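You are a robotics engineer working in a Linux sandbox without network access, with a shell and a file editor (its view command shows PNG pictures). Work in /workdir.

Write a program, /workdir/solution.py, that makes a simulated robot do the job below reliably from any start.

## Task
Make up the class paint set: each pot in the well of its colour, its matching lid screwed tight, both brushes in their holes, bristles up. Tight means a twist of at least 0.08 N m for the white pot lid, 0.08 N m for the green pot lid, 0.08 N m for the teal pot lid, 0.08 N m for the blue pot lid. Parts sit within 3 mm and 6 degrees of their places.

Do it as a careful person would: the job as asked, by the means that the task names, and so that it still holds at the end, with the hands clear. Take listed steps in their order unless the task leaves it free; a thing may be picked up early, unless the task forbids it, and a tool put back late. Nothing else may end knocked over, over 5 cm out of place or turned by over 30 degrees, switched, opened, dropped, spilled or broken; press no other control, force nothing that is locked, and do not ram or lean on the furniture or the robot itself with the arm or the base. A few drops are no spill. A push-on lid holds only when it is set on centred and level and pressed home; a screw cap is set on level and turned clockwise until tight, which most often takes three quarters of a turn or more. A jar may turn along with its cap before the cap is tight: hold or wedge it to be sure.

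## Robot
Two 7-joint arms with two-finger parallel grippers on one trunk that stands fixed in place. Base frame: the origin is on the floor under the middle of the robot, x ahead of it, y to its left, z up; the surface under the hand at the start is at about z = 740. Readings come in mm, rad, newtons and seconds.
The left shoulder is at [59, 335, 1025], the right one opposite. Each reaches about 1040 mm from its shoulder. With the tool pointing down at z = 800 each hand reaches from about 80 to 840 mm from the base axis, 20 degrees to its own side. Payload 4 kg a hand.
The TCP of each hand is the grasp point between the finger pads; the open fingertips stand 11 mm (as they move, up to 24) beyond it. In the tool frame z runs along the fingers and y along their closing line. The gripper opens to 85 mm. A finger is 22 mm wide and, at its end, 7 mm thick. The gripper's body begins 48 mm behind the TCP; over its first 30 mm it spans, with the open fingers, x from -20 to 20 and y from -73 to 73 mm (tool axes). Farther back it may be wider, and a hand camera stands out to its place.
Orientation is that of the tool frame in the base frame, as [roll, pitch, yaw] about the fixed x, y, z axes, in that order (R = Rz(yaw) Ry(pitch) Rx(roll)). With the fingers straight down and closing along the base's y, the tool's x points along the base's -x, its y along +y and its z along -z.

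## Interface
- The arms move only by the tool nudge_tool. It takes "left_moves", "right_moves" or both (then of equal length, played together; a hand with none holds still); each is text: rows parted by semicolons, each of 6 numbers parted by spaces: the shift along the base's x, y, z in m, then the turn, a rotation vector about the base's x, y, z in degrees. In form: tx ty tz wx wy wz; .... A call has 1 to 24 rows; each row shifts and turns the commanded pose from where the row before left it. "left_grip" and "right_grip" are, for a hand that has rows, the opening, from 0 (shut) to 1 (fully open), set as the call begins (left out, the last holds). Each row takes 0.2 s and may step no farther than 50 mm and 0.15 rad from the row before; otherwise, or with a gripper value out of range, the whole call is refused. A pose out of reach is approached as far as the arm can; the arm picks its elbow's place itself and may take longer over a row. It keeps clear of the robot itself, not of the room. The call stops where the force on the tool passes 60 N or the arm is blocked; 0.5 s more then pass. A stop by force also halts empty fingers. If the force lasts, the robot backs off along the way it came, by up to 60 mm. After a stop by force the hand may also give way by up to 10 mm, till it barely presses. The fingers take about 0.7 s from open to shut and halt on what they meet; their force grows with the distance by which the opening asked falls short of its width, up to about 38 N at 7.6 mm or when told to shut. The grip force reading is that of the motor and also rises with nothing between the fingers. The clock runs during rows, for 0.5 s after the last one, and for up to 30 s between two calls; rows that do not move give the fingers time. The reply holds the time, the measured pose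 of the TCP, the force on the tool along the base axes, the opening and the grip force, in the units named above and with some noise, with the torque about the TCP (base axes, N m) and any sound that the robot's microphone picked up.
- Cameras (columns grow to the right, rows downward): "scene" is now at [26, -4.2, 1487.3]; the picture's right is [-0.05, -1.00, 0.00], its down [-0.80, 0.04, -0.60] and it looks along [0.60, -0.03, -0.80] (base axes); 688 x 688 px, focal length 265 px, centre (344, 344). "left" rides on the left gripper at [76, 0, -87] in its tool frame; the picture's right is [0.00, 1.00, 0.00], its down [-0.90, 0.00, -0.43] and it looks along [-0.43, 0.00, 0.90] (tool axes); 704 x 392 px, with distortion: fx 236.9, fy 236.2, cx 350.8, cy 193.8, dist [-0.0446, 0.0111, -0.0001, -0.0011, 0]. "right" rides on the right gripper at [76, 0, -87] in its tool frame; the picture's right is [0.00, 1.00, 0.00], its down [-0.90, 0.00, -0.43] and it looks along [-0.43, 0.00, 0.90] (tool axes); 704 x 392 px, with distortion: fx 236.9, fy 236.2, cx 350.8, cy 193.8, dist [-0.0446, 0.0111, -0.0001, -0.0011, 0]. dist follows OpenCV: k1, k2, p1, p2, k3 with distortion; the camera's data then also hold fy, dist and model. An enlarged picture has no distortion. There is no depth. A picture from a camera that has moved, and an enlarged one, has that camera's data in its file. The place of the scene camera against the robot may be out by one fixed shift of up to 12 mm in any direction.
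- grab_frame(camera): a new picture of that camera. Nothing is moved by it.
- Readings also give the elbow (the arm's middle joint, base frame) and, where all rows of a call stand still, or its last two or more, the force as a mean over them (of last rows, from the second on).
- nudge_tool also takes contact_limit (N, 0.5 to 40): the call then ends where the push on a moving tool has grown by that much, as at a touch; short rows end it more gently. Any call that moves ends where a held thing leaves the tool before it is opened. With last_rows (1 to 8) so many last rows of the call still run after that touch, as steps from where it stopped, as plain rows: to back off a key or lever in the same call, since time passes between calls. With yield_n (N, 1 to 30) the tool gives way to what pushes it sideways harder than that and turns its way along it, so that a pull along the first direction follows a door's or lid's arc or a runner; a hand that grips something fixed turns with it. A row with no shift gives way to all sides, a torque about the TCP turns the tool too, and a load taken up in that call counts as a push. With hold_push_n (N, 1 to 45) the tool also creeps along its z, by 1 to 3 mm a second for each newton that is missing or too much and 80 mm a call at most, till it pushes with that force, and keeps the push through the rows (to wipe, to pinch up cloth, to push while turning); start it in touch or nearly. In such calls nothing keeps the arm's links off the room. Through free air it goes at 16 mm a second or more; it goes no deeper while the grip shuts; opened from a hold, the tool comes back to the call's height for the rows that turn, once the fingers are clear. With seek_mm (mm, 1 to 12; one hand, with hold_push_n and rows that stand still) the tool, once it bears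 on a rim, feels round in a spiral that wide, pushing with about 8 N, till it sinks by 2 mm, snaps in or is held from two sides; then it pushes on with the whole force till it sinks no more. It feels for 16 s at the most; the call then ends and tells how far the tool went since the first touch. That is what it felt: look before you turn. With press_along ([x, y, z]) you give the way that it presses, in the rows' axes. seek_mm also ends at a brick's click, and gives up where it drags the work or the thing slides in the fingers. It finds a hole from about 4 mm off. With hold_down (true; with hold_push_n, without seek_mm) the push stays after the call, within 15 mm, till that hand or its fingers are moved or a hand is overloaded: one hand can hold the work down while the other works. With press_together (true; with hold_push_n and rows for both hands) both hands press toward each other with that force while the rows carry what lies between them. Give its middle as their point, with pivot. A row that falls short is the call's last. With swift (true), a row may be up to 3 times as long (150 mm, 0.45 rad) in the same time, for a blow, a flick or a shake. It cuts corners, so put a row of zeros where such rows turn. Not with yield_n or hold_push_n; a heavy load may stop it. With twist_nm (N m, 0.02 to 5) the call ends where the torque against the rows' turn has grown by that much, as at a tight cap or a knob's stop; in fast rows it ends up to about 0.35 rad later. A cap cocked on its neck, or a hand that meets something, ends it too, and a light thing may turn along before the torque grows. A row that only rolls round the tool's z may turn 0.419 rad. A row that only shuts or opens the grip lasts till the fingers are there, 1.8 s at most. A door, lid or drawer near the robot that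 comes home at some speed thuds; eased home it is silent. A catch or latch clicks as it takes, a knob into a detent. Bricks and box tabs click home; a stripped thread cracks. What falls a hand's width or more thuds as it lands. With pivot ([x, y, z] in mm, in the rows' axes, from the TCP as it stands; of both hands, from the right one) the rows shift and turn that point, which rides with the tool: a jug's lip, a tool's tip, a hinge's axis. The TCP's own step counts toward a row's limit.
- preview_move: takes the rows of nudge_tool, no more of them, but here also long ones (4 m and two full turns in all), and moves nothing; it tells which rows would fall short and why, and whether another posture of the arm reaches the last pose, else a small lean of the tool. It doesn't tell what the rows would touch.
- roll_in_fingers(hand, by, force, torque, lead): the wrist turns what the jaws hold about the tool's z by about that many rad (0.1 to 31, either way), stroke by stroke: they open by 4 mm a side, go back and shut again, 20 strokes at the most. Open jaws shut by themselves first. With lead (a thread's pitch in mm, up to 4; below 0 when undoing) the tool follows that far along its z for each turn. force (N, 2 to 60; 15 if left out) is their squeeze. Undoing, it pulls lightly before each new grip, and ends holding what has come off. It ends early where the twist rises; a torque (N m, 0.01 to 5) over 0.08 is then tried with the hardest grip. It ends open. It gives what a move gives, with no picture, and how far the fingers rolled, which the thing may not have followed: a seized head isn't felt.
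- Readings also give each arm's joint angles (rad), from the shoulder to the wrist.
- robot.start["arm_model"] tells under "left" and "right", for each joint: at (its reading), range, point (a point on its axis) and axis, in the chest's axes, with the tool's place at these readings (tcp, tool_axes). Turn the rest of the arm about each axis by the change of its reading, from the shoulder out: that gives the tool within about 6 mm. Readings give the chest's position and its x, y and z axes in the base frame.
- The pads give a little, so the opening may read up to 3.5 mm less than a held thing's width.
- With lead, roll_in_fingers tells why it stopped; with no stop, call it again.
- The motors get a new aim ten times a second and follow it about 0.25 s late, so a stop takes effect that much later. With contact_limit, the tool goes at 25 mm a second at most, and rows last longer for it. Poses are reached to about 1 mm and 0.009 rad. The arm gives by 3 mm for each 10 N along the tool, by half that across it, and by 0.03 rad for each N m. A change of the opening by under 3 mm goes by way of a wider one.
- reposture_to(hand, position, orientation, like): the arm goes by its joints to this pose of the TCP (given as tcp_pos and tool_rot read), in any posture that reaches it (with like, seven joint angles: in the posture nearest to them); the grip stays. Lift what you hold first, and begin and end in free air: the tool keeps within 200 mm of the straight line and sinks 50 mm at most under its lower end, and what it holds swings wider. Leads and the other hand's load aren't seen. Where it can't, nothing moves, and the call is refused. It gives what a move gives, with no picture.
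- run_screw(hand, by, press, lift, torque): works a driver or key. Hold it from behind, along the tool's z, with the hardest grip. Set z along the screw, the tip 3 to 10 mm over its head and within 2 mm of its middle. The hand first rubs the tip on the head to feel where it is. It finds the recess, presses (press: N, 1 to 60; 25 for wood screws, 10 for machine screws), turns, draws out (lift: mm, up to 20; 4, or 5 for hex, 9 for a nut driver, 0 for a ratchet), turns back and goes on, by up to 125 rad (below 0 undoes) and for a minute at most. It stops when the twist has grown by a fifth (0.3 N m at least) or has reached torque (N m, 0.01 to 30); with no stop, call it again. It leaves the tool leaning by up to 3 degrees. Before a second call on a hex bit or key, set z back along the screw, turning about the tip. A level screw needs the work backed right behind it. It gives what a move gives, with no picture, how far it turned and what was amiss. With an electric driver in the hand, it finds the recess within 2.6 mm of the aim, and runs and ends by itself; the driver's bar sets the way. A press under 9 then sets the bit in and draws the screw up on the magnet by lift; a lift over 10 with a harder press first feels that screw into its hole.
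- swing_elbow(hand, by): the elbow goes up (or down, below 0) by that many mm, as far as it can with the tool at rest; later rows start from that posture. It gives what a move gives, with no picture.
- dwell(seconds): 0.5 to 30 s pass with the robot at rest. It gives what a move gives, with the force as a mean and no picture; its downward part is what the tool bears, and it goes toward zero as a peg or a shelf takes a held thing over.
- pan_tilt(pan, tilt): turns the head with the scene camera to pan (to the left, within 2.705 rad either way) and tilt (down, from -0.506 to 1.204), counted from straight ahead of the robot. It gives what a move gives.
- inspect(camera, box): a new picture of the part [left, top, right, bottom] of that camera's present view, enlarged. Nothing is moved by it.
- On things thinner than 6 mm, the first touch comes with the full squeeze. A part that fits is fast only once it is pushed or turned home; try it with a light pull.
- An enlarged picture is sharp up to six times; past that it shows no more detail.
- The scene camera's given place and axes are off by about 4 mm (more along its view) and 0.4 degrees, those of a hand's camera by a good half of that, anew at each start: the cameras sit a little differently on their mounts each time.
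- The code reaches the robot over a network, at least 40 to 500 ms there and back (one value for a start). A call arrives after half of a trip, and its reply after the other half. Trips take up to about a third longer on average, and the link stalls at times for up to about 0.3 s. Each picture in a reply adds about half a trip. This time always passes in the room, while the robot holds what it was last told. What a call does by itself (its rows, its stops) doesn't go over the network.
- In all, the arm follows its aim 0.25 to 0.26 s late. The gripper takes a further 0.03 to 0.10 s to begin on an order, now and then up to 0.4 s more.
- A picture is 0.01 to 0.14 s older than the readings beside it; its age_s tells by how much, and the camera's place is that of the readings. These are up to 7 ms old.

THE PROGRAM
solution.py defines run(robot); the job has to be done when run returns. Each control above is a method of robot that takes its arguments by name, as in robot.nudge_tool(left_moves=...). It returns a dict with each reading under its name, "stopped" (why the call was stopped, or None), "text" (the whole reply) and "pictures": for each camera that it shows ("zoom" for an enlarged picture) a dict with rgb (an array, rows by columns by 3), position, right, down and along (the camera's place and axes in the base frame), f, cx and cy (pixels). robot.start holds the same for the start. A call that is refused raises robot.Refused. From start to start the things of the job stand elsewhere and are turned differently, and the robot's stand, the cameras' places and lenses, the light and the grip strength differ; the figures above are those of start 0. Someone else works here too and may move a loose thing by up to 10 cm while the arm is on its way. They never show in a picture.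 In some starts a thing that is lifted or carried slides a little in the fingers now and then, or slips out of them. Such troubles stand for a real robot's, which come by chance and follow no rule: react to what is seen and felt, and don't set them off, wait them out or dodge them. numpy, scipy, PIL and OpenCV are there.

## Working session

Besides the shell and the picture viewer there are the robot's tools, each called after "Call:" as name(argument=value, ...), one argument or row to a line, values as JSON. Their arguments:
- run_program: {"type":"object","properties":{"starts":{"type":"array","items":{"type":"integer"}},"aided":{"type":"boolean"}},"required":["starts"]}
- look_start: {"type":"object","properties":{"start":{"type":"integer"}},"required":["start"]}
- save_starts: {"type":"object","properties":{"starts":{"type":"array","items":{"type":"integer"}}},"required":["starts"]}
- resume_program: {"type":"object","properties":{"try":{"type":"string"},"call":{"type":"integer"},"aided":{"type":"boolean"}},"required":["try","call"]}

Start 0 reads:
time_s: 0.0
left_tcp_pos: [499.5, 214.1, 1047.0]
left_tool_rot: [-3.142, 0.0, 3.141]
left_wrist_force: [0.0, -0.1, 0.4]
left_moment: [0.01, 0.0, 0.01]
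left_opening: 85.0
left_gripper_force: 0.1
left_joint angles: [-0.272, 0.482, -0.853, 1.396, 0.36, 1.424, 2.567]
left_elbow: [239.0, 386.8, 1401.1]
right_tcp_pos: [431.4, -159.1, 1053.5]
right_tool_rot: [-3.141, 0.0, 3.141]
right_wrist_force: [0.3, 0.8, 1.1]
right_moment: [0.02, 0.03, -0.02]
right_opening: 85.2
right_gripper_force: 0.1
right_joint angles: [-0.126, 0.333, -0.77, 1.531, 0.236, 1.37, 2.48]
right_elbow: [193.3, -351.1, 1423.4]
chest position: [0.1, 0.1, 1024.9]
chest axes: [[1.0, 0.0, 0.0], [0.0, 1.0, 0.0], [0.0, 0.0, 1.0]]
head pan, tilt: [-0.051, 0.925]
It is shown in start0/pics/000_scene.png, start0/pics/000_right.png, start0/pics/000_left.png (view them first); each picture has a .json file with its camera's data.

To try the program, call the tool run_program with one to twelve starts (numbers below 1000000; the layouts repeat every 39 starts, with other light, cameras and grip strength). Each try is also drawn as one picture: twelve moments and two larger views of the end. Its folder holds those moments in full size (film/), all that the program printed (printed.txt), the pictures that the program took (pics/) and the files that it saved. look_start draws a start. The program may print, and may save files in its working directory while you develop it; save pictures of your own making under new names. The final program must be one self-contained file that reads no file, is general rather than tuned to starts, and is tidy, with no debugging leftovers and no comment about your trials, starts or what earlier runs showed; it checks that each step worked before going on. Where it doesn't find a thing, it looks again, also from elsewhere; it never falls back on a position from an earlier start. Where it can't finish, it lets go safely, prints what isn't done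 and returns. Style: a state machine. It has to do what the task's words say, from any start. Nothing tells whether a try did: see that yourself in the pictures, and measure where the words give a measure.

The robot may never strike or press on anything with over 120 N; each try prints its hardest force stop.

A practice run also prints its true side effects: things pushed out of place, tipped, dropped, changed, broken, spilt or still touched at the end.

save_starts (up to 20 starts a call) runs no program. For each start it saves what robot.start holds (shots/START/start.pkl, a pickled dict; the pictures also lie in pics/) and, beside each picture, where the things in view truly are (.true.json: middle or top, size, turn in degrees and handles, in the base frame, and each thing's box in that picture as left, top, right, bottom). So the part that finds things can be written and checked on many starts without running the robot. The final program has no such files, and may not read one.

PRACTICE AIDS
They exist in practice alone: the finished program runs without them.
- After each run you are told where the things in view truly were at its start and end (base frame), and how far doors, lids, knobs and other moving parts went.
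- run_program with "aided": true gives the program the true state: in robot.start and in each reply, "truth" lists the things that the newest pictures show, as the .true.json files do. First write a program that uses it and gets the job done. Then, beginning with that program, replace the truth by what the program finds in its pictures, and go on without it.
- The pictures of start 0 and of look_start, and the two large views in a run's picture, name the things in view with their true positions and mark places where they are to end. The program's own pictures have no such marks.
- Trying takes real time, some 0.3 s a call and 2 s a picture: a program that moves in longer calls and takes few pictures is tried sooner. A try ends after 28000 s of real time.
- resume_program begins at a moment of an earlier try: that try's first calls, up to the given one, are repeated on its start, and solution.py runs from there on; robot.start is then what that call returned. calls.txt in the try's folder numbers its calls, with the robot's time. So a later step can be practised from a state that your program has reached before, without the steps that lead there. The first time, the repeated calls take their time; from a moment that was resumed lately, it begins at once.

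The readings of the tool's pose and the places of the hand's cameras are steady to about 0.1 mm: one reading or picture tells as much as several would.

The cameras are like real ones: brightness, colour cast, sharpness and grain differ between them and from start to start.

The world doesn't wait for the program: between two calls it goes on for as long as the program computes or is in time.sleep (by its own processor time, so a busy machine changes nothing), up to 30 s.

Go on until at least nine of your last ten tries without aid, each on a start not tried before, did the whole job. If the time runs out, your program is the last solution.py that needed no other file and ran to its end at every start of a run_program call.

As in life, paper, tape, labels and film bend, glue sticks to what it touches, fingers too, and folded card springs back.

```bash
cd /workdir; ls -laR . | head -50; cat start0/pics/*.json; nproc; free -g; python3 -c "import cv2, scipy, numpy; print(cv2.__version__, scipy.__version__, numpy.__version__)"
```

```text
.:
total 16
drwxr-xr-x  4 agent agent 4096 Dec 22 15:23 .
drwxr-xr-x 22 root  root  4096 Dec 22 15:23 ..
drwxr-xr-x  2 agent agent 4096 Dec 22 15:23 pics
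drwxr-xr-x  3 agent agent 4096 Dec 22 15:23 start0

./pics:
total 8
drwxr-xr-x 2 agent agent 4096 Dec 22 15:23 .
drwxr-xr-x 4 agent agent 4096 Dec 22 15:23 ..

./start0:
total 12
drwxr-xr-x 3 agent agent 4096 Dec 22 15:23 .
drwxr-xr-x 4 agent agent 4096 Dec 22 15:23 ..
drwxr-xr-x 2 agent agent 4096 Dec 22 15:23 pics

./start0/pics:
total 1252
drwxr-xr-x 2 agent agent   4096 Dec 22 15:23 .
drwxr-xr-x 3 agent agent   4096 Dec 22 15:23 ..
-rw-r--r-- 1 agent agent    271 Jan  1  1970 000_left.json
-rw-r--r-- 1 agent agent 349260 Jan  1  1970 000_left.png
-rw-r--r-- 1 agent agent    274 Jan  1  1970 000_right.json
-rw-r--r-- 1 agent agent 328867 Jan  1  1970 000_right.png
-rw-r--r-- 1 agent agent    194 Jan  1  1970 000_scene.json
-rw-r--r-- 1 agent agent 574674 Jan  1  1970 000_scene.png
{"position": [423.9, 214.3, 1134.0], "right": [-0.001, 1.0, -0.0006], "down": [0.9023, 0.0011, 0.4312], "along": [0.4312, -0.0, -0.9023], "f": 236.9, "cx": 350.8, "cy": 193.8, "fy": 236.2, "dist": [-0.0446, 0.0111, -0.0001, -0.0011, 0], "model": "radial", "age_s": 0.032}{"position": [355.2, -158.7, 1140.7], "right": [-0.0006, 1.0, -0.0004], "down": [0.902, 0.0007, 0.4316], "along": [0.4316, -0.0001, -0.902], "f": 236.9, "cx": 350.8, "cy": 193.8, "fy": 236.2, "dist": [-0.0446, 0.0111, -0.0001, -0.0011, 0], "model": "radial", "age_s": 0.043}{"position": [26.0, -4.2, 1487.3], "right": [-0.0512, -0.9987, 0.0], "down": [-0.7979, 0.0409, -0.6014], "along": [0.6006, -0.0308, -0.799], "f": 265.4, "cx": 344.0, "cy": 344.0, "age_s": 0.021}2
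               total        used        free      shared  buff/cache   available
Mem:               3           0           3           0           0           3
Swap:              0           0           0
4.12.0 1.16.1 2.3.5
```

View /workdir/start0/pics/000_scene.png

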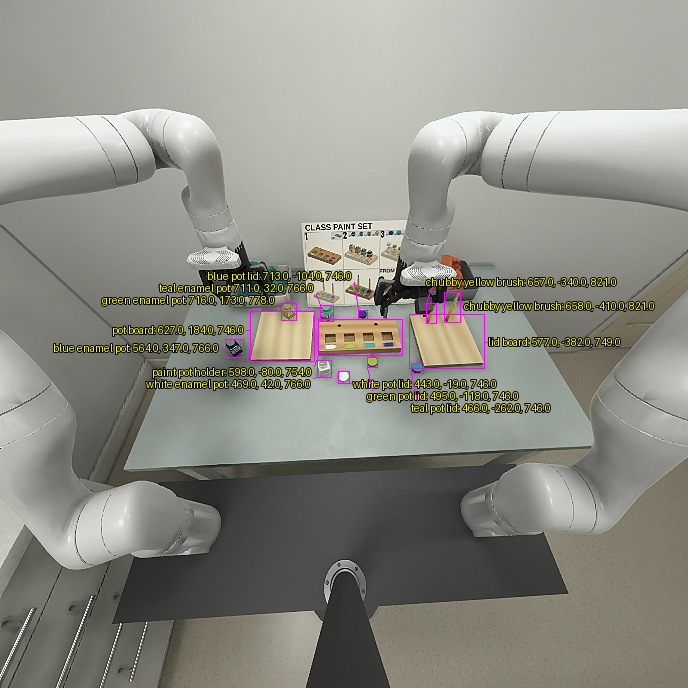

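View /workdir/start0/pics/000_right.png

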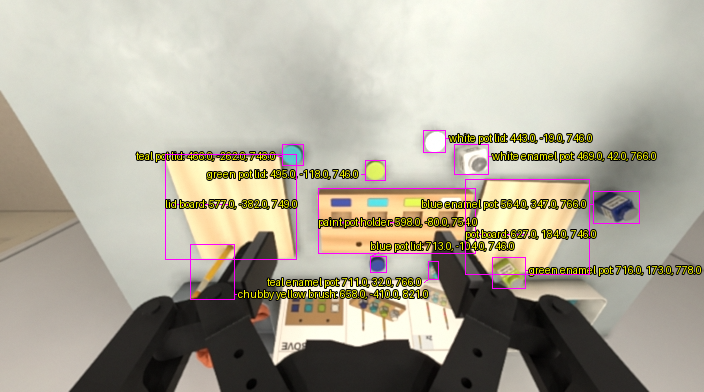

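View /workdir/start0/pics/000_left.png

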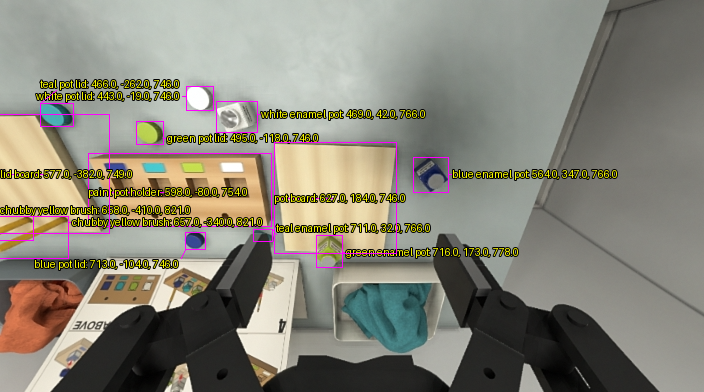

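Call:
save_starts(
  starts=[0,1,2,3,4,5,6,7,8,9,10,11,12,13,14,15,16,17,18,19],
)

```text
shots/0: start.pkl, pics/000_scene.true.json, pics/000_right.true.json, pics/000_left.true.json
shots/1: start.pkl, pics/000_scene.true.json, pics/000_right.true.json, pics/000_left.true.json
shots/2: start.pkl, pics/000_scene.true.json, pics/000_right.true.json, pics/000_left.true.json
shots/3: start.pkl, pics/000_scene.true.json, pics/000_right.true.json, pics/000_left.true.json
shots/4: start.pkl, pics/000_scene.true.json, pics/000_right.true.json, pics/000_left.true.json
shots/5: start.pkl, pics/000_scene.true.json, pics/000_right.true.json, pics/000_left.true.json
shots/6: start.pkl, pics/000_scene.true.json, pics/000_right.true.json, pics/000_left.true.json
shots/7: start.pkl, pics/000_scene.true.json, pics/000_right.true.json, pics/000_left.true.json
shots/8: start.pkl, pics/000_scene.true.json, pics/000_right.true.json, pics/000_left.true.json
shots/9: start.pkl, pics/000_scene.true.json, pics/000_right.true.json, pics/000_left.true.json
shots/10: start.pkl, pics/000_scene.true.json, pics/000_right.true.json, pics/000_left.true.json
shots/11: start.pkl, pics/000_scene.true.json, pics/000_right.true.json, pics/000_left.true.json
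shots/12: start.pkl, pics/000_scene.true.json, pics/000_right.true.json, pics/000_left.true.json
shots/13: start.pkl, pics/000_scene.true.json, pics/000_right.true.json, pics/000_left.true.json
shots/14: start.pkl, pics/000_scene.true.json, pics/000_right.true.json, pics/000_left.true.json
shots/15: start.pkl, pics/000_scene.true.json, pics/000_right.true.json, pics/000_left.true.json
shots/16: start.pkl, pics/000_scene.true.json, pics/000_right.true.json, pics/000_left.true.json
shots/17: start.pkl, pics/000_scene.true.json, pics/000_right.true.json, pics/000_left.true.json
shots/18: start.pkl, pics/000_scene.true.json, pics/000_right.true.json, pics/000_left.true.json
shots/19: start.pkl, pics/000_scene.true.json, pics/000_right.true.json, pics/000_left.true.json
```

Call:
look_start(
  start=1,
)

```text
time_s: 0.0
left_tcp_pos: [518.8, 161.6, 999.9]
left_tool_rot: [-3.141, 0.0, -3.14]
left_wrist_force: [0.8, 0.6, 0.9]
left_moment: [-0.03, -0.03, -0.03]
left_opening: 85.1
left_gripper_force: 0.1
left_joint angles: [-0.079, 0.567, -0.73, 1.384, 0.379, 1.332, 2.478]
left_elbow: [279.0, 354.5, 1384.4]
right_tcp_pos: [476.8, -261.5, 1047.4]
right_tool_rot: [3.141, 0.002, -3.141]
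right_wrist_force: [0.2, -0.8, 0.3]
right_moment: [0.0, 0.0, 0.0]
right_opening: 85.1
right_gripper_force: 0.1
right_joint angles: [-0.62, 0.614, -1.36, 1.497, 0.6, 1.51, 2.407]
right_elbow: [247.1, -476.2, 1369.6]
chest position: [-0.0, -0.1, 1024.8]
chest axes: [[1.0, 0.0004, 0.0], [-0.0004, 1.0, 0.0], [0.0, 0.0, 1.0]]
head pan, tilt: [0.005, 0.965]
pictures: runs/002_start1/pics/000_scene.png, runs/002_start1/pics/000_right.png, runs/002_start1/pics/000_left.png
```

```bash
cd /workdir; ls shots/0 shots/0/pics; cat shots/0/pics/000_scene.true.json; python3 -c "
import pickle
d=pickle.load(open('shots/0/start.pkl','rb'))
for k,v in d.items():
    if k=='pictures':
        for c,p in v.items(): print(c,{a:(b if a!='rgb' else b.shape) for a,b in p.items()})
    else: print(k,repr(v))
"
```

```text
shots/0:
pics
start.pkl

shots/0/pics:
000_left.json
000_left.png
000_left.true.json
000_right.json
000_right.png
000_right.true.json
000_scene.json
000_scene.png
000_scene.true.json
{"time_s": 0.0, "things": [{"name": "paint pot holder", "centre": [598.0, -80.0, 754.0], "size": [280.0, 130.0, 28.0], "yaw": -90.0, "tilt": 0, "foot_top_z": [740.0, 768.0], "box": [318, 319, 402, 355]}, {"name": "white enamel pot", "centre": [469.0, 42.0, 766.0], "size": [36.0, 36.0, 52.0], "yaw": -166.0, "tilt": 0, "foot_top_z": [740.0, 792.0], "box": [317, 360, 331, 377]}, {"name": "green enamel pot", "centre": [716.0, 173.0, 778.0], "size": [36.0, 36.0, 52.0], "yaw": -135.0, "tilt": 0, "foot_top_z": [752.0, 804.0], "box": [281, 303, 296, 320]}, {"name": "teal enamel pot", "centre": [711.0, 32.0, 766.0], "size": [36.0, 36.0, 52.0], "yaw": -26.0, "tilt": 0, "foot_top_z": [740.0, 792.0], "box": [320, 305, 333, 321]}, {"name": "blue enamel pot", "centre": [564.0, 347.0, 766.0], "size": [36.0, 36.0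, 52.0], "yaw": 41.0, "tilt": 0, "foot_top_z": [740.0, 792.0], "box": [225, 339, 243, 357]}, {"name": "chubby yellow brush", "centre": [658.0, -410.0, 821.0], "size": [12.0, 12.0, 150.0], "yaw": -89.0, "tilt": 0, "foot_top_z": [746.0, 896.0], "box": [444, 292, 460, 322]}, {"name": "chubby yellow brush", "centre": [657.0, -340.0, 821.0], "size": [12.0, 12.0, 150.0], "yaw": -89.0, "tilt": 0, "foot_top_z": [746.0, 896.0], "box": [426, 303, 436, 323]}, {"name": "white pot lid", "centre": [443.0, -19.0, 746.0], "size": [34.0, 34.0, 13.0], "yaw": -129.0, "tilt": 0, "foot_top_z": [740.0, 753.0], "box": [338, 371, 349, 383]}, {"name": "green pot lid", "centre": [495.0, -118.0, 746.0], "size": [34.0, 34.0, 13.0], "yaw": -20.0, "tilt": 0, "foot_top_z": [740.0, 753.0], "box": [367, 357, 377, 367]}, {"name": "teal pot lid", "centre": [466.0, -262.0, 746.0], "size": [34.0, 34.0, 13.0], "yaw": -172.0, "tilt": 0, "foot_top_z": [740.0, 753.0], "box": [411, 363, 423, 373]}, {"name": "blue pot lid", "centre": [713.0, -104.0, 746.0], "size": [34.0, 34.0, 13.0], "yaw": -133.0, "tilt": 0, "foot_top_z": [740.0, 753.0], "box": [358, 310, 367, 319]}, {"name": "pot board", "centre": [627.0, 184.0, 746.0], "size": [200.0, 220.0, 12.0], "yaw": -92.0, "tilt": 0, "foot_top_z": [740.0, 752.0], "box": [250, 311, 314, 361]}, {"name": "lid board", "centre": [577.0, -382.0, 749.0], "size": [200.0, 220.0, 18.0], "yaw": -89.0, "tilt": 0, "foot_top_z": [740.0, 758.0], "box": [409, 314, 484, 368]}]}stopped None
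text 'time_s: 0.0\nleft_tcp_pos: [499.5, 214.1, 1047.0]\nleft_tool_rot: [-3.142, 0.0, 3.141]\nleft_wrist_force: [0.0, -0.1, 0.4]\nleft_moment: [0.01, 0.0, 0.01]\nleft_opening: 85.0\nleft_gripper_force: 0.1\nleft_joint angles: [-0.272, 0.482, -0.853, 1.396, 0.36, 1.424, 2.567]\nleft_elbow: [239.0, 386.8, 1401.1]\nright_tcp_pos: [431.4, -159.1, 1053.5]\nright_tool_rot: [-3.141, 0.0, 3.141]\nright_wrist_force: [0.3, 0.8, 1.1]\nright_moment: [0.02, 0.03, -0.02]\nright_opening: 85.2\nright_gripper_force: 0.1\nright_joint angles: [-0.126, 0.333, -0.77, 1.531, 0.236, 1.37, 2.48]\nright_elbow: [193.3, -351.1, 1423.4]\nchest position: [0.1, 0.1, 1024.9]\nchest axes: [[1.0, 0.0, 0.0], [0.0, 1.0, 0.0], [0.0, 0.0, 1.0]]\nhead pan, tilt: [-0.051, 0.925]'
time_s 0.0
left_tcp_pos [499.5, 214.1, 1047.0]
left_tool_rot [-3.142, 0.0, 3.141]
left_wrist_force [0.0, -0.1, 0.4]
left_moment [0.01, 0.0, 0.01]
left_opening 85.0
left_gripper_force 0.1
left_joint angles [-0.272, 0.482, -0.853, 1.396, 0.36, 1.424, 2.567]
left_elbow [239.0, 386.8, 1401.1]
right_tcp_pos [431.4, -159.1, 1053.5]
right_tool_rot [-3.141, 0.0, 3.141]
right_wrist_force [0.3, 0.8, 1.1]
right_moment [0.02, 0.03, -0.02]
right_opening 85.2
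right_gripper_force 0.1
right_joint angles [-0.126, 0.333, -0.77, 1.531, 0.236, 1.37, 2.48]
right_elbow [193.3, -351.1, 1423.4]
chest position [0.1, 0.1, 1024.9]
chest axes [[1.0, 0.0, 0.0], [0.0, 1.0, 0.0], [0.0, 0.0, 1.0]]
head pan, tilt [-0.051, 0.925]
scene {'position': array([  26. ,   -4.2, 1487.3]), 'right': array([-0.0512, -0.9987,  0.    ]), 'down': array([-0.7979,  0.0409, -0.6014]), 'along': array([ 0.6006, -0.0308, -0.799 ]), 'f': 265.4, 'cx': 344.0, 'cy': 344.0, 'age_s': 0.021, 'rgb': (688, 688, 3)}
right {'position': array([ 355.2, -158.7, 1140.7]), 'right': array([-6.e-04,  1.e+00, -4.e-04]), 'down': array([9.020e-01, 7.000e-04, 4.316e-01]), 'along': array([ 4.316e-01, -1.000e-04, -9.020e-01]), 'f': 236.9, 'cx': 350.8, 'cy': 193.8, 'fy': 236.2, 'dist': array([-0.0446,  0.0111, -0.0001, -0.0011,  0.    ]), 'model': 'radial', 'age_s': 0.043, 'rgb': (392, 704, 3)}
left {'position': array([ 423.9,  214.3, 1134. ]), 'right': array([-1.e-03,  1.e+00, -6.e-04]), 'down': array([0.9023, 0.0011, 0.4312]), 'along': array([ 0.4312, -0.    , -0.9023]), 'f': 236.9, 'cx': 350.8, 'cy': 193.8, 'fy': 236.2, 'dist': array([-0.0446,  0.0111, -0.0001, -0.0011,  0.    ]), 'model': 'radial', 'age_s': 0.032, 'rgb': (392, 704, 3)}
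arm_model {'left': {'at': [-0.27314, 0.48119, -0.85277, 1.39557, 0.36024, 1.42489, 2.5672], 'range': [[-3.05433, 3.05433], [-2.19911, 2.19911], [-3.05433, 3.05433], [0.03491, 2.53073], [-3.05433, 3.05433], [-2.04204, 2.04204], [-3.05433, 3.05433]], 'point': [[60.0, 330.0, -128.4], [58.6, 335.2, 0.0], [150.6, 367.6, 186.5], [241.4, 388.6, 375.2], [411.5, 271.4, 347.2], [499.4, 214.4, 331.8], [499.4, 214.2, 164.3]], 'axis': [[0.0, 0.0, -1.0], [-0.2697, 0.9629, 0.0], [0.4456, 0.1248, 0.8865], [0.4654, 0.8136, -0.3485], [0.8307, -0.5374, -0.1452], [0.5432, 0.8396, 0.0002], [0.0003, 0.0, -1.0]], 'slides': [False, False, False, False, False, False, False], 'tcp': [499.4, 214.2, 22.3], 'tool_axes': [[-1.0, -0.0001, -0.0003], [-0.0001, 1.0, 0.0], [0.0003, 0.0, -1.0]]}, 'right': {'at': [-0.12636, 0.33423, -0.76899, 1.53135, 0.23492, 1.37061, 2.47959], 'range': [[-3.05433, 3.05433], [-2.19911, 2.19911], [-3.05433, 3.05433], [0.03491, 2.53073], [-3.05433, 3.05433], [-2.04204, 2.04204], [-3.05433, 3.05433]], 'point': [[60.0, -330.0, -128.4], [59.3, -335.3, 0.0], [127.0, -350.4, 198.7], [191.8, -354.0, 398.9], [349.5, -223.4, 359.1], [431.3, -159.5, 338.1], [431.3, -159.3, 170.6]], 'axis': [[0.0, 0.0, 1.0], [0.1261, 0.992, 0.0], [-0.3254, 0.0413, -0.9447], [-0.5611, 0.7957, 0.2281], [-0.7734, -0.6022, 0.1982], [-0.6144, 0.789, -0.0001], [-0.0006, -0.0004, 1.0]], 'slides': [False, False, False, False, False, False, False], 'tcp': [431.4, -159.2, 28.6], 'tool_axes': [[-1.0, 0.0004, -0.0006], [0.0004, 1.0, 0.0004], [0.0006, 0.0004, -1.0]]}}
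```

View /workdir/runs/002_start1/pics/000_scene.png

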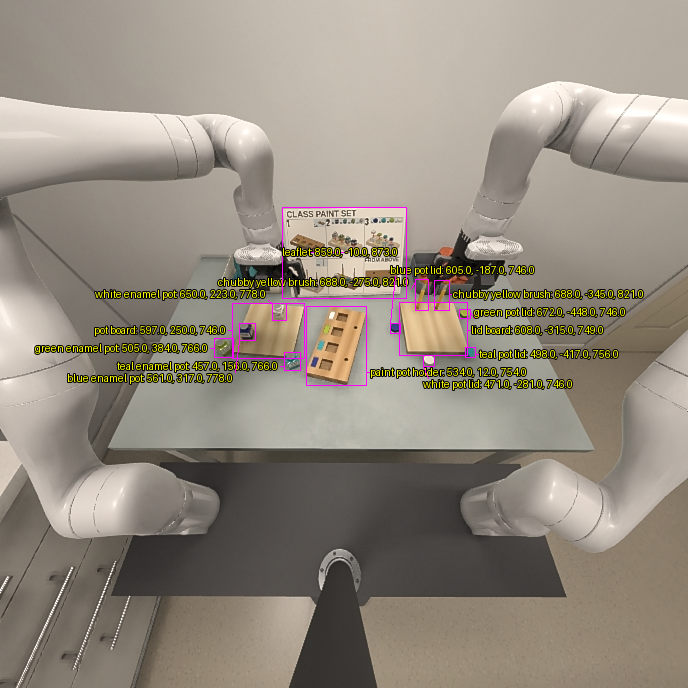

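Call:
save_starts(
  starts=[20,21,22,23,24,25,26,27,28,29,30,31,32,33,34,35,36,37,38,39],
)

```text
shots/20: start.pkl, pics/000_scene.true.json, pics/000_right.true.json, pics/000_left.true.json
shots/21: start.pkl, pics/000_scene.true.json, pics/000_right.true.json, pics/000_left.true.json
shots/22: start.pkl, pics/000_scene.true.json, pics/000_right.true.json, pics/000_left.true.json
shots/23: start.pkl, pics/000_scene.true.json, pics/000_right.true.json, pics/000_left.true.json
shots/24: start.pkl, pics/000_scene.true.json, pics/000_right.true.json, pics/000_left.true.json
shots/25: start.pkl, pics/000_scene.true.json, pics/000_right.true.json, pics/000_left.true.json
shots/26: start.pkl, pics/000_scene.true.json, pics/000_right.true.json, pics/000_left.true.json
shots/27: start.pkl, pics/000_scene.true.json, pics/000_right.true.json, pics/000_left.true.json
shots/28: start.pkl, pics/000_scene.true.json, pics/000_right.true.json, pics/000_left.true.json
shots/29: start.pkl, pics/000_scene.true.json, pics/000_right.true.json, pics/000_left.true.json
shots/30: start.pkl, pics/000_scene.true.json, pics/000_right.true.json, pics/000_left.true.json
shots/31: start.pkl, pics/000_scene.true.json, pics/000_right.true.json, pics/000_left.true.json
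shots/32: start.pkl, pics/000_scene.true.json, pics/000_right.true.json, pics/000_left.true.json
shots/33: start.pkl, pics/000_scene.true.json, pics/000_right.true.json, pics/000_left.true.json
shots/34: start.pkl, pics/000_scene.true.json, pics/000_right.true.json, pics/000_left.true.json
shots/35: start.pkl, pics/000_scene.true.json, pics/000_right.true.json, pics/000_left.true.json
shots/36: start.pkl, pics/000_scene.true.json, pics/000_right.true.json, pics/000_left.true.json
shots/37: start.pkl, pics/000_scene.true.json, pics/000_right.true.json, pics/000_left.true.json
shots/38: start.pkl, pics/000_scene.true.json, pics/000_right.true.json, pics/000_left.true.json
shots/39: start.pkl, pics/000_scene.true.json, pics/000_right.true.json, pics/000_left.true.json
```

```bash
cd /workdir; cat > tab.py <<'E'
import json,pickle
def truth(s):
    T={}
    for c in ['scene','left','right']:
        for t in json.load(open(f'shots/{s}/pics/000_{c}.true.json'))['things']:
            T[(t['name'],tuple(t['centre']))]=t
    return list(T.values())
if __name__=='__main__':
  for s in range(40):
    T=truth(s)
    print(s,' | '.join(f"{t['name'].replace(' enamel','').replace('pot lid','lid').replace('chubby ','').replace('paint pot ','')} {int(t['centre'][0])},{int(t['centre'][1])},{int(t['foot_top_z'][0])}"+(f" y{int(t['yaw'])}" if 'holder' in t['name'] else '')+(f" TILT{t['tilt']}" if t['tilt'] else '') for t in T if 'leaflet' not in t['name'] and 'board' not in t['name']))
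  S=set()
  for s in range(40):
    for t in truth(s): S.add((t['name'],tuple(t['size']),tuple(sorted(t.keys()))))
  for x in sorted(S): print(x[:2], len(x[2]))
E
python3 tab.py
```

```text
0 holder 598,-80,740 y-90 | white pot 469,42,740 | green pot 716,173,752 | teal pot 711,32,740 | blue pot 564,347,740 | yellow brush 658,-410,746 | yellow brush 657,-340,746 | white lid 443,-19,740 | green lid 495,-118,740 | teal lid 466,-262,740 | blue lid 713,-104,740
1 holder 534,12,740 y166 | white pot 650,223,752 | green pot 505,384,740 | teal pot 457,156,740 | blue pot 561,317,752 | yellow brush 688,-345,746 | yellow brush 688,-275,746 | white lid 471,-281,740 | green lid 672,-448,740 | teal lid 498,-417,736 TILT42 | blue lid 605,-187,740Traceback (most recent call last):
  File "/workdir/tab.py", line 11, in <module>
    print(s,' | '.join(f"{t['name'].replace(' enamel','').replace('pot lid','lid').replace('chubby ','').replace('paint pot ','')} {int(t['centre'][0])},{int(t['centre'][1])},{int(t['foot_top_z'][0])}"+(f" y{int(t['yaw'])}" if 'holder' in t['name'] else '')+(f" TILT{t['tilt']}" if t['tilt'] else '') for t in T if 'leaflet' not in t['name'] and 'board' not in t['name']))
            ~~~~~~~~~~^^^^^^^^^^^^^^^^^^^^^^^^^^^^^^^^^^^^^^^^^^^^^^^^^^^^^^^^^^^^^^^^^^^^^^^^^^^^^^^^^^^^^^^^^^^^^^^^^^^^^^^^^^^^^^^^^^^^^^^^^^^^^^^^^^^^^^^^^^^^^^^^^^^^^^^^^^^^^^^^^^^^^^^^^^^^^^^^^^^^^^^^^^^^^^^^^^^^^^^^^^^^^^^^^^^^^^^^^^^^^^^^^^^^^^^^^^^^^^^^^^^^^^^^^^^^^^^^^^^^^^^^^^^^^^^^^^^^^^^^^^^^^^^^^^^^^^^^^^^^^^^^^^^^^^^^^^^^^^^^^^^^^^^^^^^^^^^^^^^^^^^^^^^^^
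  File "/workdir/tab.py", line 11, in <genexpr>
    print(s,' | '.join(f"{t['name'].replace(' enamel','').replace('pot lid','lid').replace('chubby ','').replace('paint pot ','')} {int(t['centre'][0])},{int(t['centre'][1])},{int(t['foot_top_z'][0])}"+(f" y{int(t['yaw'])}" if 'holder' in t['name'] else '')+(f" TILT{t['tilt']}" if t['tilt'] else '') for t in T if 'leaflet' not in t['name'] and 'board' not in t['name']))
                                                                                                                                                                                    ~^^^^^^^^^^^^^^
KeyError: 'foot_top_z'
```

```bash
cd /workdir; cat > tab.py <<'E'
import json,pickle
def truth(s):
    T={}
    for c in ['scene','left','right']:
        for t in json.load(open(f'shots/{s}/pics/000_{c}.true.json'))['things']:
            T[(t['name'],tuple(t.get('centre',t.get('top',[]))))]=t
    return list(T.values())
if __name__=='__main__':
  for s in range(40):
    T=truth(s)
    print(s,'|'.join(f"{t['name'].replace(' enamel pot','P').replace(' pot lid','L').replace('chubby ','').replace('paint pot holder','H').replace('yellow brush','B')} {int(t['centre'][0])},{int(t['centre'][1])},{int(t['centre'][2])}"+(f" y{int(t['yaw'])}" if 'holder' in t['name'] else '')+(f" TILT{t['tilt']}" if t.get('tilt') else '') for t in T if 'leaflet' not in t['name'] and 'board' not in t['name'] and 'centre' in t))
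  S={}
  for s in range(40):
    for t in truth(s): S.setdefault((t['name'],tuple(t['size'])),[]).append(s)
  for x in sorted(S): print(x, len(S[x]))
  print([t for t in truth(2) if 'foot_top_z' not in t])
E
python3 tab.py
```

```text
0 H 598,-80,754 y-90|whiteP 469,42,766|greenP 716,173,778|tealP 711,32,766|blueP 564,347,766|B 658,-410,821|B 657,-340,821|whiteL 443,-19,746|greenL 495,-118,746|tealL 466,-262,746|blueL 713,-104,746
1 H 534,12,754 y166|whiteP 650,223,778|greenP 505,384,766|tealP 457,156,766|blueP 561,317,778|B 688,-345,821|B 688,-275,821|whiteL 471,-281,746|greenL 672,-448,746|tealL 498,-417,756 TILT42|blueL 605,-187,746
2 H 589,-6,754 y-92|whiteP 476,99,766|greenP 624,346,778|tealP 688,265,778|blueP 445,390,758 TILT90|B 688,-295,821|B 688,-225,821|whiteL 714,45,746|greenL 509,-192,764|tealL 450,-286,746|blueL 544,-410,746|teal t-shirt 869,404,777|cream shirt basket 863,390,770
3 H 598,70,754 y-90|whiteP 448,104,766|greenP 645,344,778|tealP 518,454,778|blueP 701,88,766|B 699,-240,821|B 704,-171,821|whiteL 466,19,746|greenL 732,-136,764|tealL 447,-192,746|blueL 507,-116,757 TILT47
4 H 560,63,754 y13|whiteP 522,453,766|greenP 514,372,766|tealP 585,335,778|blueP 541,212,766|B 738,-245,821|B 738,-175,821|whiteL 743,-126,764|greenL 492,-290,746|tealL 747,-338,746|blueL 659,-364,746 TILT180
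5 H 559,44,754 y-5|whiteP 752,330,778|greenP 783,236,766|tealP 499,183,766|blueP 515,376,766|B 753,-251,821|B 760,-181,821|whiteL 671,-219,764|greenL 551,-357,746|tealL 718,-73,746 TILT180|blueL 541,-251,746
6 H 655,53,754 y-88|whiteP 508,74,766|greenP 760,396,778|tealP 485,386,758 TILT90|blueP 767,162,766|B 738,-245,821|B 738,-175,821|whiteL 584,-341,746|greenL 693,-271,764|tealL 762,-46,746|blueL 506,-62,746
7 H 520,-2,754 y149|whiteP 785,111,758 TILT90|greenP 549,286,778|tealP 563,343,778|blueP 489,201,758 TILT90|B 702,-353,821|B 701,-283,821|whiteL 656,-279,764|greenL 635,-444,757 TILT90|tealL 685,-395,764|blueL 515,-428,756 TILT44
8 H 475,53,754 y156|whiteP 732,95,766|greenP 573,303,778|tealP 515,401,778|blueP 752,312,758 TILT90|B 693,-267,821|B 698,-198,821|whiteL 682,-40,746|greenL 651,-250,764|tealL 752,-326,746 TILT180|blueL 609,-319,764
9 H 535,-53,754 y-169|whiteP 733,84,766|greenP 598,58,758 TILT90|tealP 629,333,766|blueP 547,177,778|B 715,-405,821|B 713,-335,821|whiteL 482,-492,746|greenL 533,-445,764|tealL 738,-225,746|blueL 675,-286,764|orange t-shirt 867,-459,781|grey shirt basket 863,-450,770
10 H 645,63,754 y-89|whiteP 657,419,778|greenP 754,159,766|tealP 591,484,766|blueP 534,80,766|B 698,-252,821|B 708,-183,821|whiteL 737,-266,757 TILT47|greenL 692,-141,764|tealL 698,-344,746|blueL 500,4,746
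11 H 648,70,754 y-90|whiteP 544,108,766|greenP 510,249,766|tealP 749,390,778|blueP 763,138,766|B 737,-251,821|B 745,-182,821|whiteL 775,18,746|greenL 575,-139,764|tealL 596,-240,764|blueL 501,-208,746
12 H 492,61,754 y-135|whiteP 502,198,758 TILT90|greenP 712,69,766|tealP 692,318,778|blueP 526,484,766|B 686,-266,821|B 693,-197,821|whiteL 711,-337,756 TILT45|greenL 447,-161,746|tealL 534,-348,746|blueL 626,-322,764|orange t-shirt 867,-308,781
13 H 461,-76,754 y112|whiteP 454,223,766|greenP 608,310,778|tealP 662,11,766|blueP 744,217,758 TILT90|B 688,-409,821|B 682,-340,821|whiteL 629,-532,746 TILT180|greenL 620,-149,746|tealL 538,-392,764|blueL 550,-452,764
14 H 578,-24,754 y172|whiteP 478,349,772 TILT20|greenP 685,158,766|tealP 456,311,758 TILT90|blueP 564,404,778|B 657,-329,821|B 666,-260,821|whiteL 485,-418,746 TILT180|greenL 623,-150,746 TILT180|tealL 517,-237,764|blueL 613,111,746|orange t-shirt 867,-359,781
15 H 604,71,754 y16|whiteP 620,424,778|greenP 664,249,778|tealP 504,313,766|blueP 587,355,778|B 720,-247,821|B 712,-177,821|whiteL 561,-188,764|greenL 633,-281,764|tealL 516,-141,756 TILT46|blueL 706,-358,746 TILT180
16 H 522,-85,754 y-45|whiteP 608,239,778|greenP 572,336,766|tealP 690,326,766|blueP 745,110,778|B 738,-395,821|B 738,-325,821|whiteL 575,-315,764|greenL 527,-493,746|tealL 773,-457,757 TILT48|blueL 596,-406,764
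17 H 505,95,754 y15|whiteP 453,342,758 TILT90|greenP 564,336,778|tealP 580,425,778|blueP 677,478,778|B 688,-195,821|B 688,-125,821|whiteL 531,-136,764|greenL 622,-229,764|tealL 693,-38,746|blueL 567,-305,746|orange t-shirt 867,-259,781|grey shirt basket 863,-250,770
18 H 612,25,754 y8|whiteP 737,334,778|greenP 562,265,758 TILT90|tealP 816,158,766|blueP 571,434,766|B 777,-294,821|B 764,-225,821|whiteL 658,-199,764|greenL 598,-232,764|tealL 742,-156,756 TILT41|blueL 634,-413,746
19 H 669,22,754 y-108|whiteP 691,219,778|greenP 779,472,758 TILT90|tealP 615,276,778|blueP 649,462,758 TILT90|B 733,-316,821|B 731,-246,821|whiteL 508,11,746|greenL 637,-332,764|tealL 521,-72,746|blueL 523,-300,746
20 H 472,87,754 y176|whiteP 641,312,778|greenP 712,148,766|tealP 743,303,770 TILT25|blueP 585,438,766|B 688,-295,821|B 688,-225,821|whiteL 719,-362,756 TILT46|greenL 601,-154,756 TILT46|tealL 551,-80,746|blueL 599,-408,746
21 H 595,25,754 y-87|whiteP 471,100,766|greenP 443,345,758 TILT90|tealP 638,375,778|blueP 743,469,758 TILT90|B 656,-318,821|B 659,-248,821|whiteL 602,-195,764|greenL 540,-361,764|tealL 719,-19,746|blueL 442,-23,746
22 H 598,20,754 y-90|whiteP 689,321,778|greenP 698,381,778|tealP 598,325,778|blueP 719,-56,766|B 688,-295,821|B 688,-225,821|whiteL 439,77,746|greenL 723,-145,746|tealL 613,-154,756 TILT43|blueL 594,-395,746|orange t-shirt 867,-358,781|grey shirt basket 863,-350,770
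23 H 649,25,754 y-72|whiteP 496,116,766|greenP 447,392,758 TILT90|tealP 604,395,778|blueP 720,450,758 TILT90|B 658,-297,821|B 665,-227,821|whiteL 463,-347,756 TILT45|greenL 568,-287,764|tealL 443,-59,746|blueL 628,-409,746 TILT180
24 H 592,12,754 y-79|whiteP 450,41,766|greenP 649,177,758 TILT90|tealP 493,429,766|blueP 624,437,766|B 704,-323,821|B 706,-253,821|whiteL 706,-369,764|greenL 719,-112,746|tealL 460,-265,746|blueL 580,-431,746 TILT180
25 H 595,74,754 y51|whiteP 638,514,758 TILT90|greenP 568,434,778|tealP 509,303,766|blueP 701,266,778|B 750,-243,821|B 754,-173,821|whiteL 543,-165,746|greenL 674,-147,764|tealL 552,-343,746|blueL 740,-123,764
26 H 585,-1,754 y-177|whiteP 518,148,766|greenP 661,338,778|tealP 663,174,766|blueP 789,386,758 TILT90|B 738,-295,821|B 738,-225,821|whiteL 786,-245,746|greenL 671,-334,764|tealL 500,-213,746|blueL 626,-211,764
27 H 640,-93,754 y-87|whiteP 682,241,778|greenP 526,60,766|tealP 797,92,758 TILT90|blueP 570,288,778|B 741,-413,821|B 750,-343,821|whiteL 589,-476,756 TILT44|greenL 503,-243,746|tealL 498,-398,746|blueL 744,-180,746
28 H 495,77,754 y137|whiteP 629,504,758 TILT90|greenP 502,400,778|tealP 540,342,778|blueP 638,212,758 TILT90|B 714,-253,821|B 706,-184,821|whiteL 460,-110,746|greenL 541,-326,764|tealL 569,-213,764|blueL 697,-113,756 TILT44|orange t-shirt 867,-308,781
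29 H 574,-80,754 y-160|whiteP 675,336,766|greenP 457,306,758 TILT90|tealP 570,144,778|blueP 440,82,758 TILT90|B 661,-398,821|B 662,-328,821|whiteL 692,-266,756 TILT42|greenL 660,-504,746 TILT180|tealL 478,-382,764|blueL 606,-380,764
30 H 608,34,754 y-100|whiteP 556,336,778|greenP 702,240,778|tealP 584,392,778|blueP 467,180,766|B 691,-292,821|B 680,-223,821|whiteL 479,-64,746|greenL 644,-256,764|tealL 446,-354,746|blueL 548,-365,764
31 H 645,-47,754 y178|whiteP 745,104,766|greenP 819,322,778|tealP 548,221,766|blueP 672,248,778|B 733,-374,821|B 766,-312,821|whiteL 680,-346,764|greenL 586,-279,764|tealL 742,-218,756 TILT44|blueL 688,-189,756 TILT46
32 H 563,-75,754 y-7|whiteP 447,260,758 TILT90|greenP 712,202,778|tealP 440,86,766|blueP 521,163,778|B 657,-390,821|B 661,-320,821|whiteL 701,-344,756 TILT44|greenL 522,-314,764|tealL 680,-464,756 TILT43|blueL 592,-490,746
33 H 619,-14,754 y171|whiteP 570,282,778|greenP 499,315,758 TILT90|tealP 605,391,778|blueP 492,198,758 TILT90|B 749,-301,821|B 756,-231,821|whiteL 768,-193,764|greenL 680,-416,746 TILT180|tealL 602,-413,746|blueL 631,-270,764
34 H 598,-80,754 y-90|whiteP 672,81,770 TILT42|greenP 713,295,778|tealP 479,-25,766|blueP 446,98,766|B 698,-399,821|B 703,-329,821|whiteL 727,-67,746|greenL 638,-307,764|tealL 755,-459,758 TILT124|blueL 446,-280,746
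35 H 575,48,754 y6|whiteP 744,389,758 TILT90|greenP 590,248,778|tealP 439,222,758 TILT90|blueP 526,439,770 TILT25|B 688,-295,821|B 688,-225,821|whiteL 536,-134,746|greenL 557,-394,746|tealL 479,-179,746|blueL 607,-249,764
36 H 541,70,754 y7|whiteP 447,259,758 TILT90|greenP 713,227,778|tealP 648,173,768 TILT57|blueP 637,436,766|B 692,-303,821|B 695,-233,821|whiteL 665,-133,746|greenL 601,-61,746|tealL 570,-236,764|blueL 560,-415,746
37 H 592,6,754 y-99|whiteP 605,378,778|greenP 620,266,778|tealP 449,292,766|blueP 598,178,758 TILT90|B 676,-301,821|B 661,-232,821|whiteL 517,-416,756 TILT46|greenL 728,-75,746|tealL 693,-354,764|blueL 441,-111,746
38 H 598,20,754 y-90|whiteP 727,97,766|greenP 640,189,758 TILT90|tealP 611,328,778|blueP 484,186,766|B 707,-309,821|B 714,-239,821|whiteL 446,-66,746|greenL 475,-127,746|tealL 576,-317,764|blueL 695,-18,746
39 H 598,-80,754 y-90|whiteP 469,42,766|greenP 716,173,778|tealP 711,32,766|blueP 564,347,766|B 658,-410,821|B 657,-340,821|whiteL 443,-19,746|greenL 495,-118,746|tealL 466,-262,746|blueL 713,-104,746Traceback (most recent call last):
  File "/workdir/tab.py", line 14, in <module>
    for t in truth(s): S.setdefault((t['name'],tuple(t['size'])),[]).append(s)
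                                                     ~^^^^^^^^
KeyError: 'size'
```

```bash
cd /workdir; python3 - <<'E'
from tab import *
S={}
for s in range(40):
    for t in truth(s): S.setdefault((t['name'],tuple(t.get('size',[]))),[]).append(s)
for x in sorted(S): print(x, len(S[x]))
print([t for t in truth(2) if 'foot_top_z' not in t])
for s in range(39):
    d=pickle.load(open(f'shots/{s}/start.pkl','rb'))
    print(s,d['left_tcp_pos'],d['right_tcp_pos'],d['chest position'],[(t['name'][:3],*[int(x) for x in t['centre'][:2]],int(t['yaw'])) for t in truth(s) if 'board' in t['name'] or 'leaf' in t['name']], d['pictures']['left']['f'], d['pictures']['scene']['f'])
E
cat > solution.py <<'E'
import numpy as np
def run(robot):
    r=robot.inspect(camera='scene',box=[290,210,420,320])
    print({k:v for k,v in r.items() if k!='pictures'})
    print({c:{a:(b if a!='rgb' else b.shape) for a,b in p.items()} for c,p in r['pictures'].items()})
    r=robot.inspect(camera='scene',box=[310,290,410,390])
    r=robot.inspect(camera='scene',box=[400,270,490,360])
    r=robot.inspect(camera='right',box=[310,120,500,290])
    print({c:{a:(b if a!='rgb' else b.shape) for a,b in p.items()} for c,p in r['pictures'].items()})
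    r=robot.inspect(camera='right',box=[420,125,495,180])
    print({c:{a:(b if a!='rgb' else b.shape) for a,b in p.items()} for c,p in r['pictures'].items()})
    r=robot.nudge_tool(left_moves='; '.join(['-0.02 0.04 0 0 0 0']*8),right_moves='; '.join(['-0.015 -0.045 0 0 0 0']*8))
    print({k:v for k,v in r.items() if k!='pictures'})
    print({c:{a:(b if a!='rgb' else b.shape) for a,b in p.items()} for c,p in r['pictures'].items()})
    r=robot.inspect(camera='scene',box=[290,210,430,320])
    r=robot.inspect(camera='scene',box=[200,260,520,420])
    print({c:{a:(b if a!='rgb' else b.shape) for a,b in p.items()} for c,p in r['pictures'].items()})
    r=robot.preview_move(left_moves='0.3 -0.6 -0.25 0 0 0; 0 0 0 0 0 90; 0 0 0 0 0 90;0 0 0 0 0 90;0 0 0 0 0 90')
    print(r)
    r=robot.grab_frame(camera='scene')
    print(r.keys())
E
```

```text
('blue enamel pot', (36.0, 36.0, 52.0)) 40
('blue pot lid', (34.0, 34.0, 13.0)) 40
('chubby yellow brush', (12.0, 12.0, 150.0)) 80
('cream shirt basket', (226.0, 186.0, 60.0)) 1
('green enamel pot', (36.0, 36.0, 52.0)) 40
('green pot lid', (34.0, 34.0, 13.0)) 40
('grey shirt basket', (226.0, 186.0, 60.0)) 3
('leaflet', (420.0, 193.0, 265.0)) 16
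('lid board', (200.0, 220.0, 18.0)) 35
('orange t-shirt', ()) 6
('paint pot holder', (280.0, 130.0, 28.0)) 40
('pot board', (200.0, 220.0, 12.0)) 38
('teal enamel pot', (36.0, 36.0, 52.0)) 40
('teal pot lid', (34.0, 34.0, 13.0)) 40
('teal t-shirt', ()) 1
('white enamel pot', (36.0, 36.0, 52.0)) 40
('white pot lid', (34.0, 34.0, 13.0)) 40
[{'name': 'teal t-shirt', 'centre': [869.0, 404.0, 777.0], 'corners': [[799.0, 489.0, 753.0], [813.0, 341.0, 765.0], [940.0, 315.0, 750.0], [904.0, 480.0, 747.0]], 'top_z': 859.0, 'own_corners': [[804.0, 402.0, 745.0], [858.0, 396.0, 746.0], [905.0, 305.0, 745.0], [816.0, 477.0, 745.0]], 'lies_open': 0.18, 'neck': [936.0, 392.0, 746.0], 'box': [552, 290, 626, 347]}]
0 [499.5, 214.1, 1047.0] [431.4, -159.1, 1053.5] [0.1, 0.1, 1024.9] [('pot', 627, 184, -92), ('lid', 577, -382, -89)] 236.9 265.4
1 [518.8, 161.6, 999.9] [476.8, -261.5, 1047.4] [-0.0, -0.1, 1024.8] [('pot', 597, 250, -95), ('lid', 608, -315, -90), ('lea', 859, -10, -87)] 236.9 264.5
2 [530.7, 245.0, 1021.8] [417.0, -193.9, 1088.5] [0.1, 0.1, 1025.1] [('pot', 608, 305, -90), ('lid', 608, -265, -90)] 236.9 323.1
3 [497.6, 218.6, 1046.4] [438.8, -136.9, 1095.1] [0.1, 0.1, 1024.9] [('pot', 606, 359, -99), ('lid', 621, -204, -94)] 236.9 265.1
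4 [518.5, 162.9, 1014.0] [422.3, -182.3, 1096.3] [-0.2, -0.2, 1024.7] [('pot', 672, 369, -94), ('lid', 658, -215, -90), ('lea', 913, 75, -92)] 236.9 303.3
5 [428.4, 166.7, 1091.7] [487.0, -241.4, 1003.5] [-0.1, -0.1, 1024.7] [('lid', 676, -213, -96)] 236.9 329.0
6 [421.5, 184.2, 1081.6] [320.3, -562.0, 1049.2] [-0.0, 0.1, 1024.7] [('pot', 663, 342, -83)] 236.9 301.5
7 [519.8, 158.3, 1038.7] [460.2, -289.5, 1043.5] [-0.1, 0.1, 1024.9] [('lid', 622, -325, -89), ('pot', 658, 255, -90)] 236.9 339.1
8 [482.0, 251.1, 1023.0] [425.2, -175.5, 1089.8] [0.0, 0.1, 1024.9] [('pot', 598, 318, -83), ('lid', 615, -232, -94)] 236.9 275.5
9 [445.8, 112.7, 1063.3] [544.3, -334.2, 987.1] [-0.0, -0.1, 1024.8] [('lid', 634, -377, -88), ('pot', 600, 197, -87), ('lea', 873, -86, -91)] 236.9 291.5
10 [478.0, 259.3, 1064.7] [498.5, -217.2, 1035.0] [0.1, -0.0, 1024.8] [('lid', 623, -211, -99), ('pot', 651, 337, -90)] 236.9 338.1
11 [425.7, 173.1, 1080.7] [418.0, -191.8, 1094.0] [-0.1, -0.0, 1024.9] [('lid', 661, -213, -96), ('pot', 640, 356, -88)] 236.9 286.9
12 [510.1, 187.4, 1029.6] [501.3, -210.0, 1024.2] [-0.2, -0.0, 1024.9] [('lid', 609, -229, -96), ('pot', 608, 355, -90), ('lea', 870, 72, -91)] 236.9 257.6
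13 [532.6, 107.6, 1015.8] [486.1, -243.6, 1055.8] [0.2, 0.1, 1024.7] [('pot', 607, 212, -90), ('lid', 606, -386, -85), ('lea', 869, -53, -92)] 236.9 275.3
14 [483.8, 247.6, 1041.5] [503.7, -203.9, 988.0] [0.0, 0.1, 1024.8] [('lid', 582, -289, -98), ('pot', 608, 305, -90)] 236.9 351.7
15 [501.2, 209.1, 999.2] [490.2, -235.1, 1000.6] [-0.2, 0.2, 1024.7] [('lid', 637, -226, -84), ('pot', 671, 347, -98)] 236.9 274.2
16 [535.2, 93.3, 1013.9] [458.9, -291.1, 1034.4] [0.1, -0.1, 1024.8] [('pot', 634, 195, -88), ('lid', 658, -365, -90), ('lea', 888, -107, -91)] 236.9 288.2
17 [489.1, 236.6, 990.7] [527.9, -127.9, 1023.9] [-0.0, -0.1, 1024.7] [('lid', 608, -165, -90), ('pot', 608, 405, -90), ('lea', 859, 115, -86)] 236.9 339.5
18 [412.8, 202.3, 1087.1] [417.6, -192.9, 1072.5] [-0.0, 0.0, 1025.0] [('lid', 693, -279, -79)] 236.9 292.0
19 [430.6, 161.0, 1083.3] [312.4, -569.6, 1059.8] [-0.1, 0.0, 1024.8] [('pot', 674, 312, -85)] 236.9 314.7
20 [490.4, 234.3, 1013.1] [400.8, -658.1, 989.3] [0.1, 0.1, 1024.9] [('pot', 608, 305, -90)] 236.9 344.4
21 [427.9, 168.4, 1064.6] [497.9, -217.6, 1023.0] [-0.0, -0.1, 1024.8] [('lid', 578, -285, -93), ('pot', 607, 323, -93)] 236.9 307.8
22 [522.6, 149.3, 1033.1] [531.2, -333.6, 992.0] [0.2, -0.1, 1024.7] [('lid', 608, -265, -90), ('pot', 608, 325, -102), ('lea', 874, 22, -89)] 236.9 266.4
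23 [510.3, 187.5, 988.3] [511.6, -183.1, 1012.5] [0.1, -0.0, 1024.8] [('lid', 582, -258, -96), ('pot', 608, 305, -90), ('lea', 870, 47, -90)] 236.9 311.8
24 [483.8, 247.6, 1035.3] [479.7, -255.9, 1042.1] [-0.1, 0.2, 1024.7] [('pot', 608, 306, -90), ('lid', 625, -289, -92)] 236.9 300.9
25 [419.1, 189.0, 1083.4] [332.3, -547.3, 1059.1] [-0.2, 0.2, 1024.8] [('pot', 658, 355, -90)] 236.9 303.1
26 [419.3, 188.9, 1076.4] [495.6, -223.1, 1034.8] [0.2, -0.1, 1024.8] [('lid', 658, -265, -90), ('pot', 642, 353, -88)] 236.9 280.8
27 [441.7, 127.9, 1063.8] [411.3, -205.8, 1086.0] [-0.0, -0.1, 1024.8] [('pot', 669, 218, -97)] 236.9 276.8
28 [422.3, 182.2, 1071.1] [498.6, -216.0, 1007.4] [-0.2, -0.2, 1024.8] [('lid', 631, -232, -84), ('pot', 608, 355, -90)] 236.9 290.4
29 [448.6, 101.0, 1033.8] [472.8, -411.7, 1006.8] [0.0, -0.1, 1024.8] [('lid', 581, -366, -91), ('pot', 608, 205, -90)] 236.9 304.1
30 [516.3, 168.9, 1039.5] [487.5, -240.1, 1055.1] [-0.0, 0.1, 1024.7] [('lid', 607, -275, -81), ('pot', 608, 305, -90), ('lea', 861, 29, -88)] 236.9 342.8
31 [525.4, 138.6, 1024.4] [479.2, -256.5, 1008.2] [0.0, 0.1, 1024.7] [('lid', 677, -309, -118), ('pot', 712, 263, -97)] 236.9 325.0
32 [538.8, 68.7, 1071.4] [444.7, -312.4, 1089.3] [0.1, -0.1, 1024.8] [('pot', 617, 213, -86), ('lid', 579, -355, -94), ('lea', 861, -90, -91)] 236.9 275.2
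33 [445.9, 112.6, 1088.4] [481.4, -252.4, 1063.8] [0.2, 0.0, 1024.7] [('lid', 673, -263, -96), ('pot', 658, 305, -90)] 236.9 257.2
34 [445.9, 112.2, 1067.8] [472.0, -269.4, 1089.3] [0.0, 0.1, 1024.9] [('pot', 608, 205, -90), ('lid', 621, -363, -94)] 236.9 273.7
35 [505.9, 198.2, 1032.5] [514.3, -175.6, 1007.8] [-0.1, -0.2, 1024.7] [('lid', 608, -265, -90), ('pot', 606, 311, -90), ('lea', 855, 43, -86)] 236.9 288.5
36 [512.8, 179.9, 999.0] [501.9, -208.7, 1023.2] [0.1, 0.3, 1024.9] [('pot', 608, 305, -90), ('lid', 613, -271, -92), ('lea', 865, 15, -90)] 236.9 263.8
37 [505.8, 197.9, 996.2] [426.5, -172.4, 1087.4] [0.0, -0.1, 1024.8] [('pot', 616, 308, -91), ('lid', 592, -289, -78), ('lea', 874, 29, -90)] 236.9 316.5
38 [489.4, 236.5, 1041.4] [514.1, -176.1, 1000.7] [0.0, 0.1, 1024.7] [('lid', 630, -271, -96), ('pot', 609, 316, -87), ('lea', 881, 7, -89)] 236.9 271.9
```

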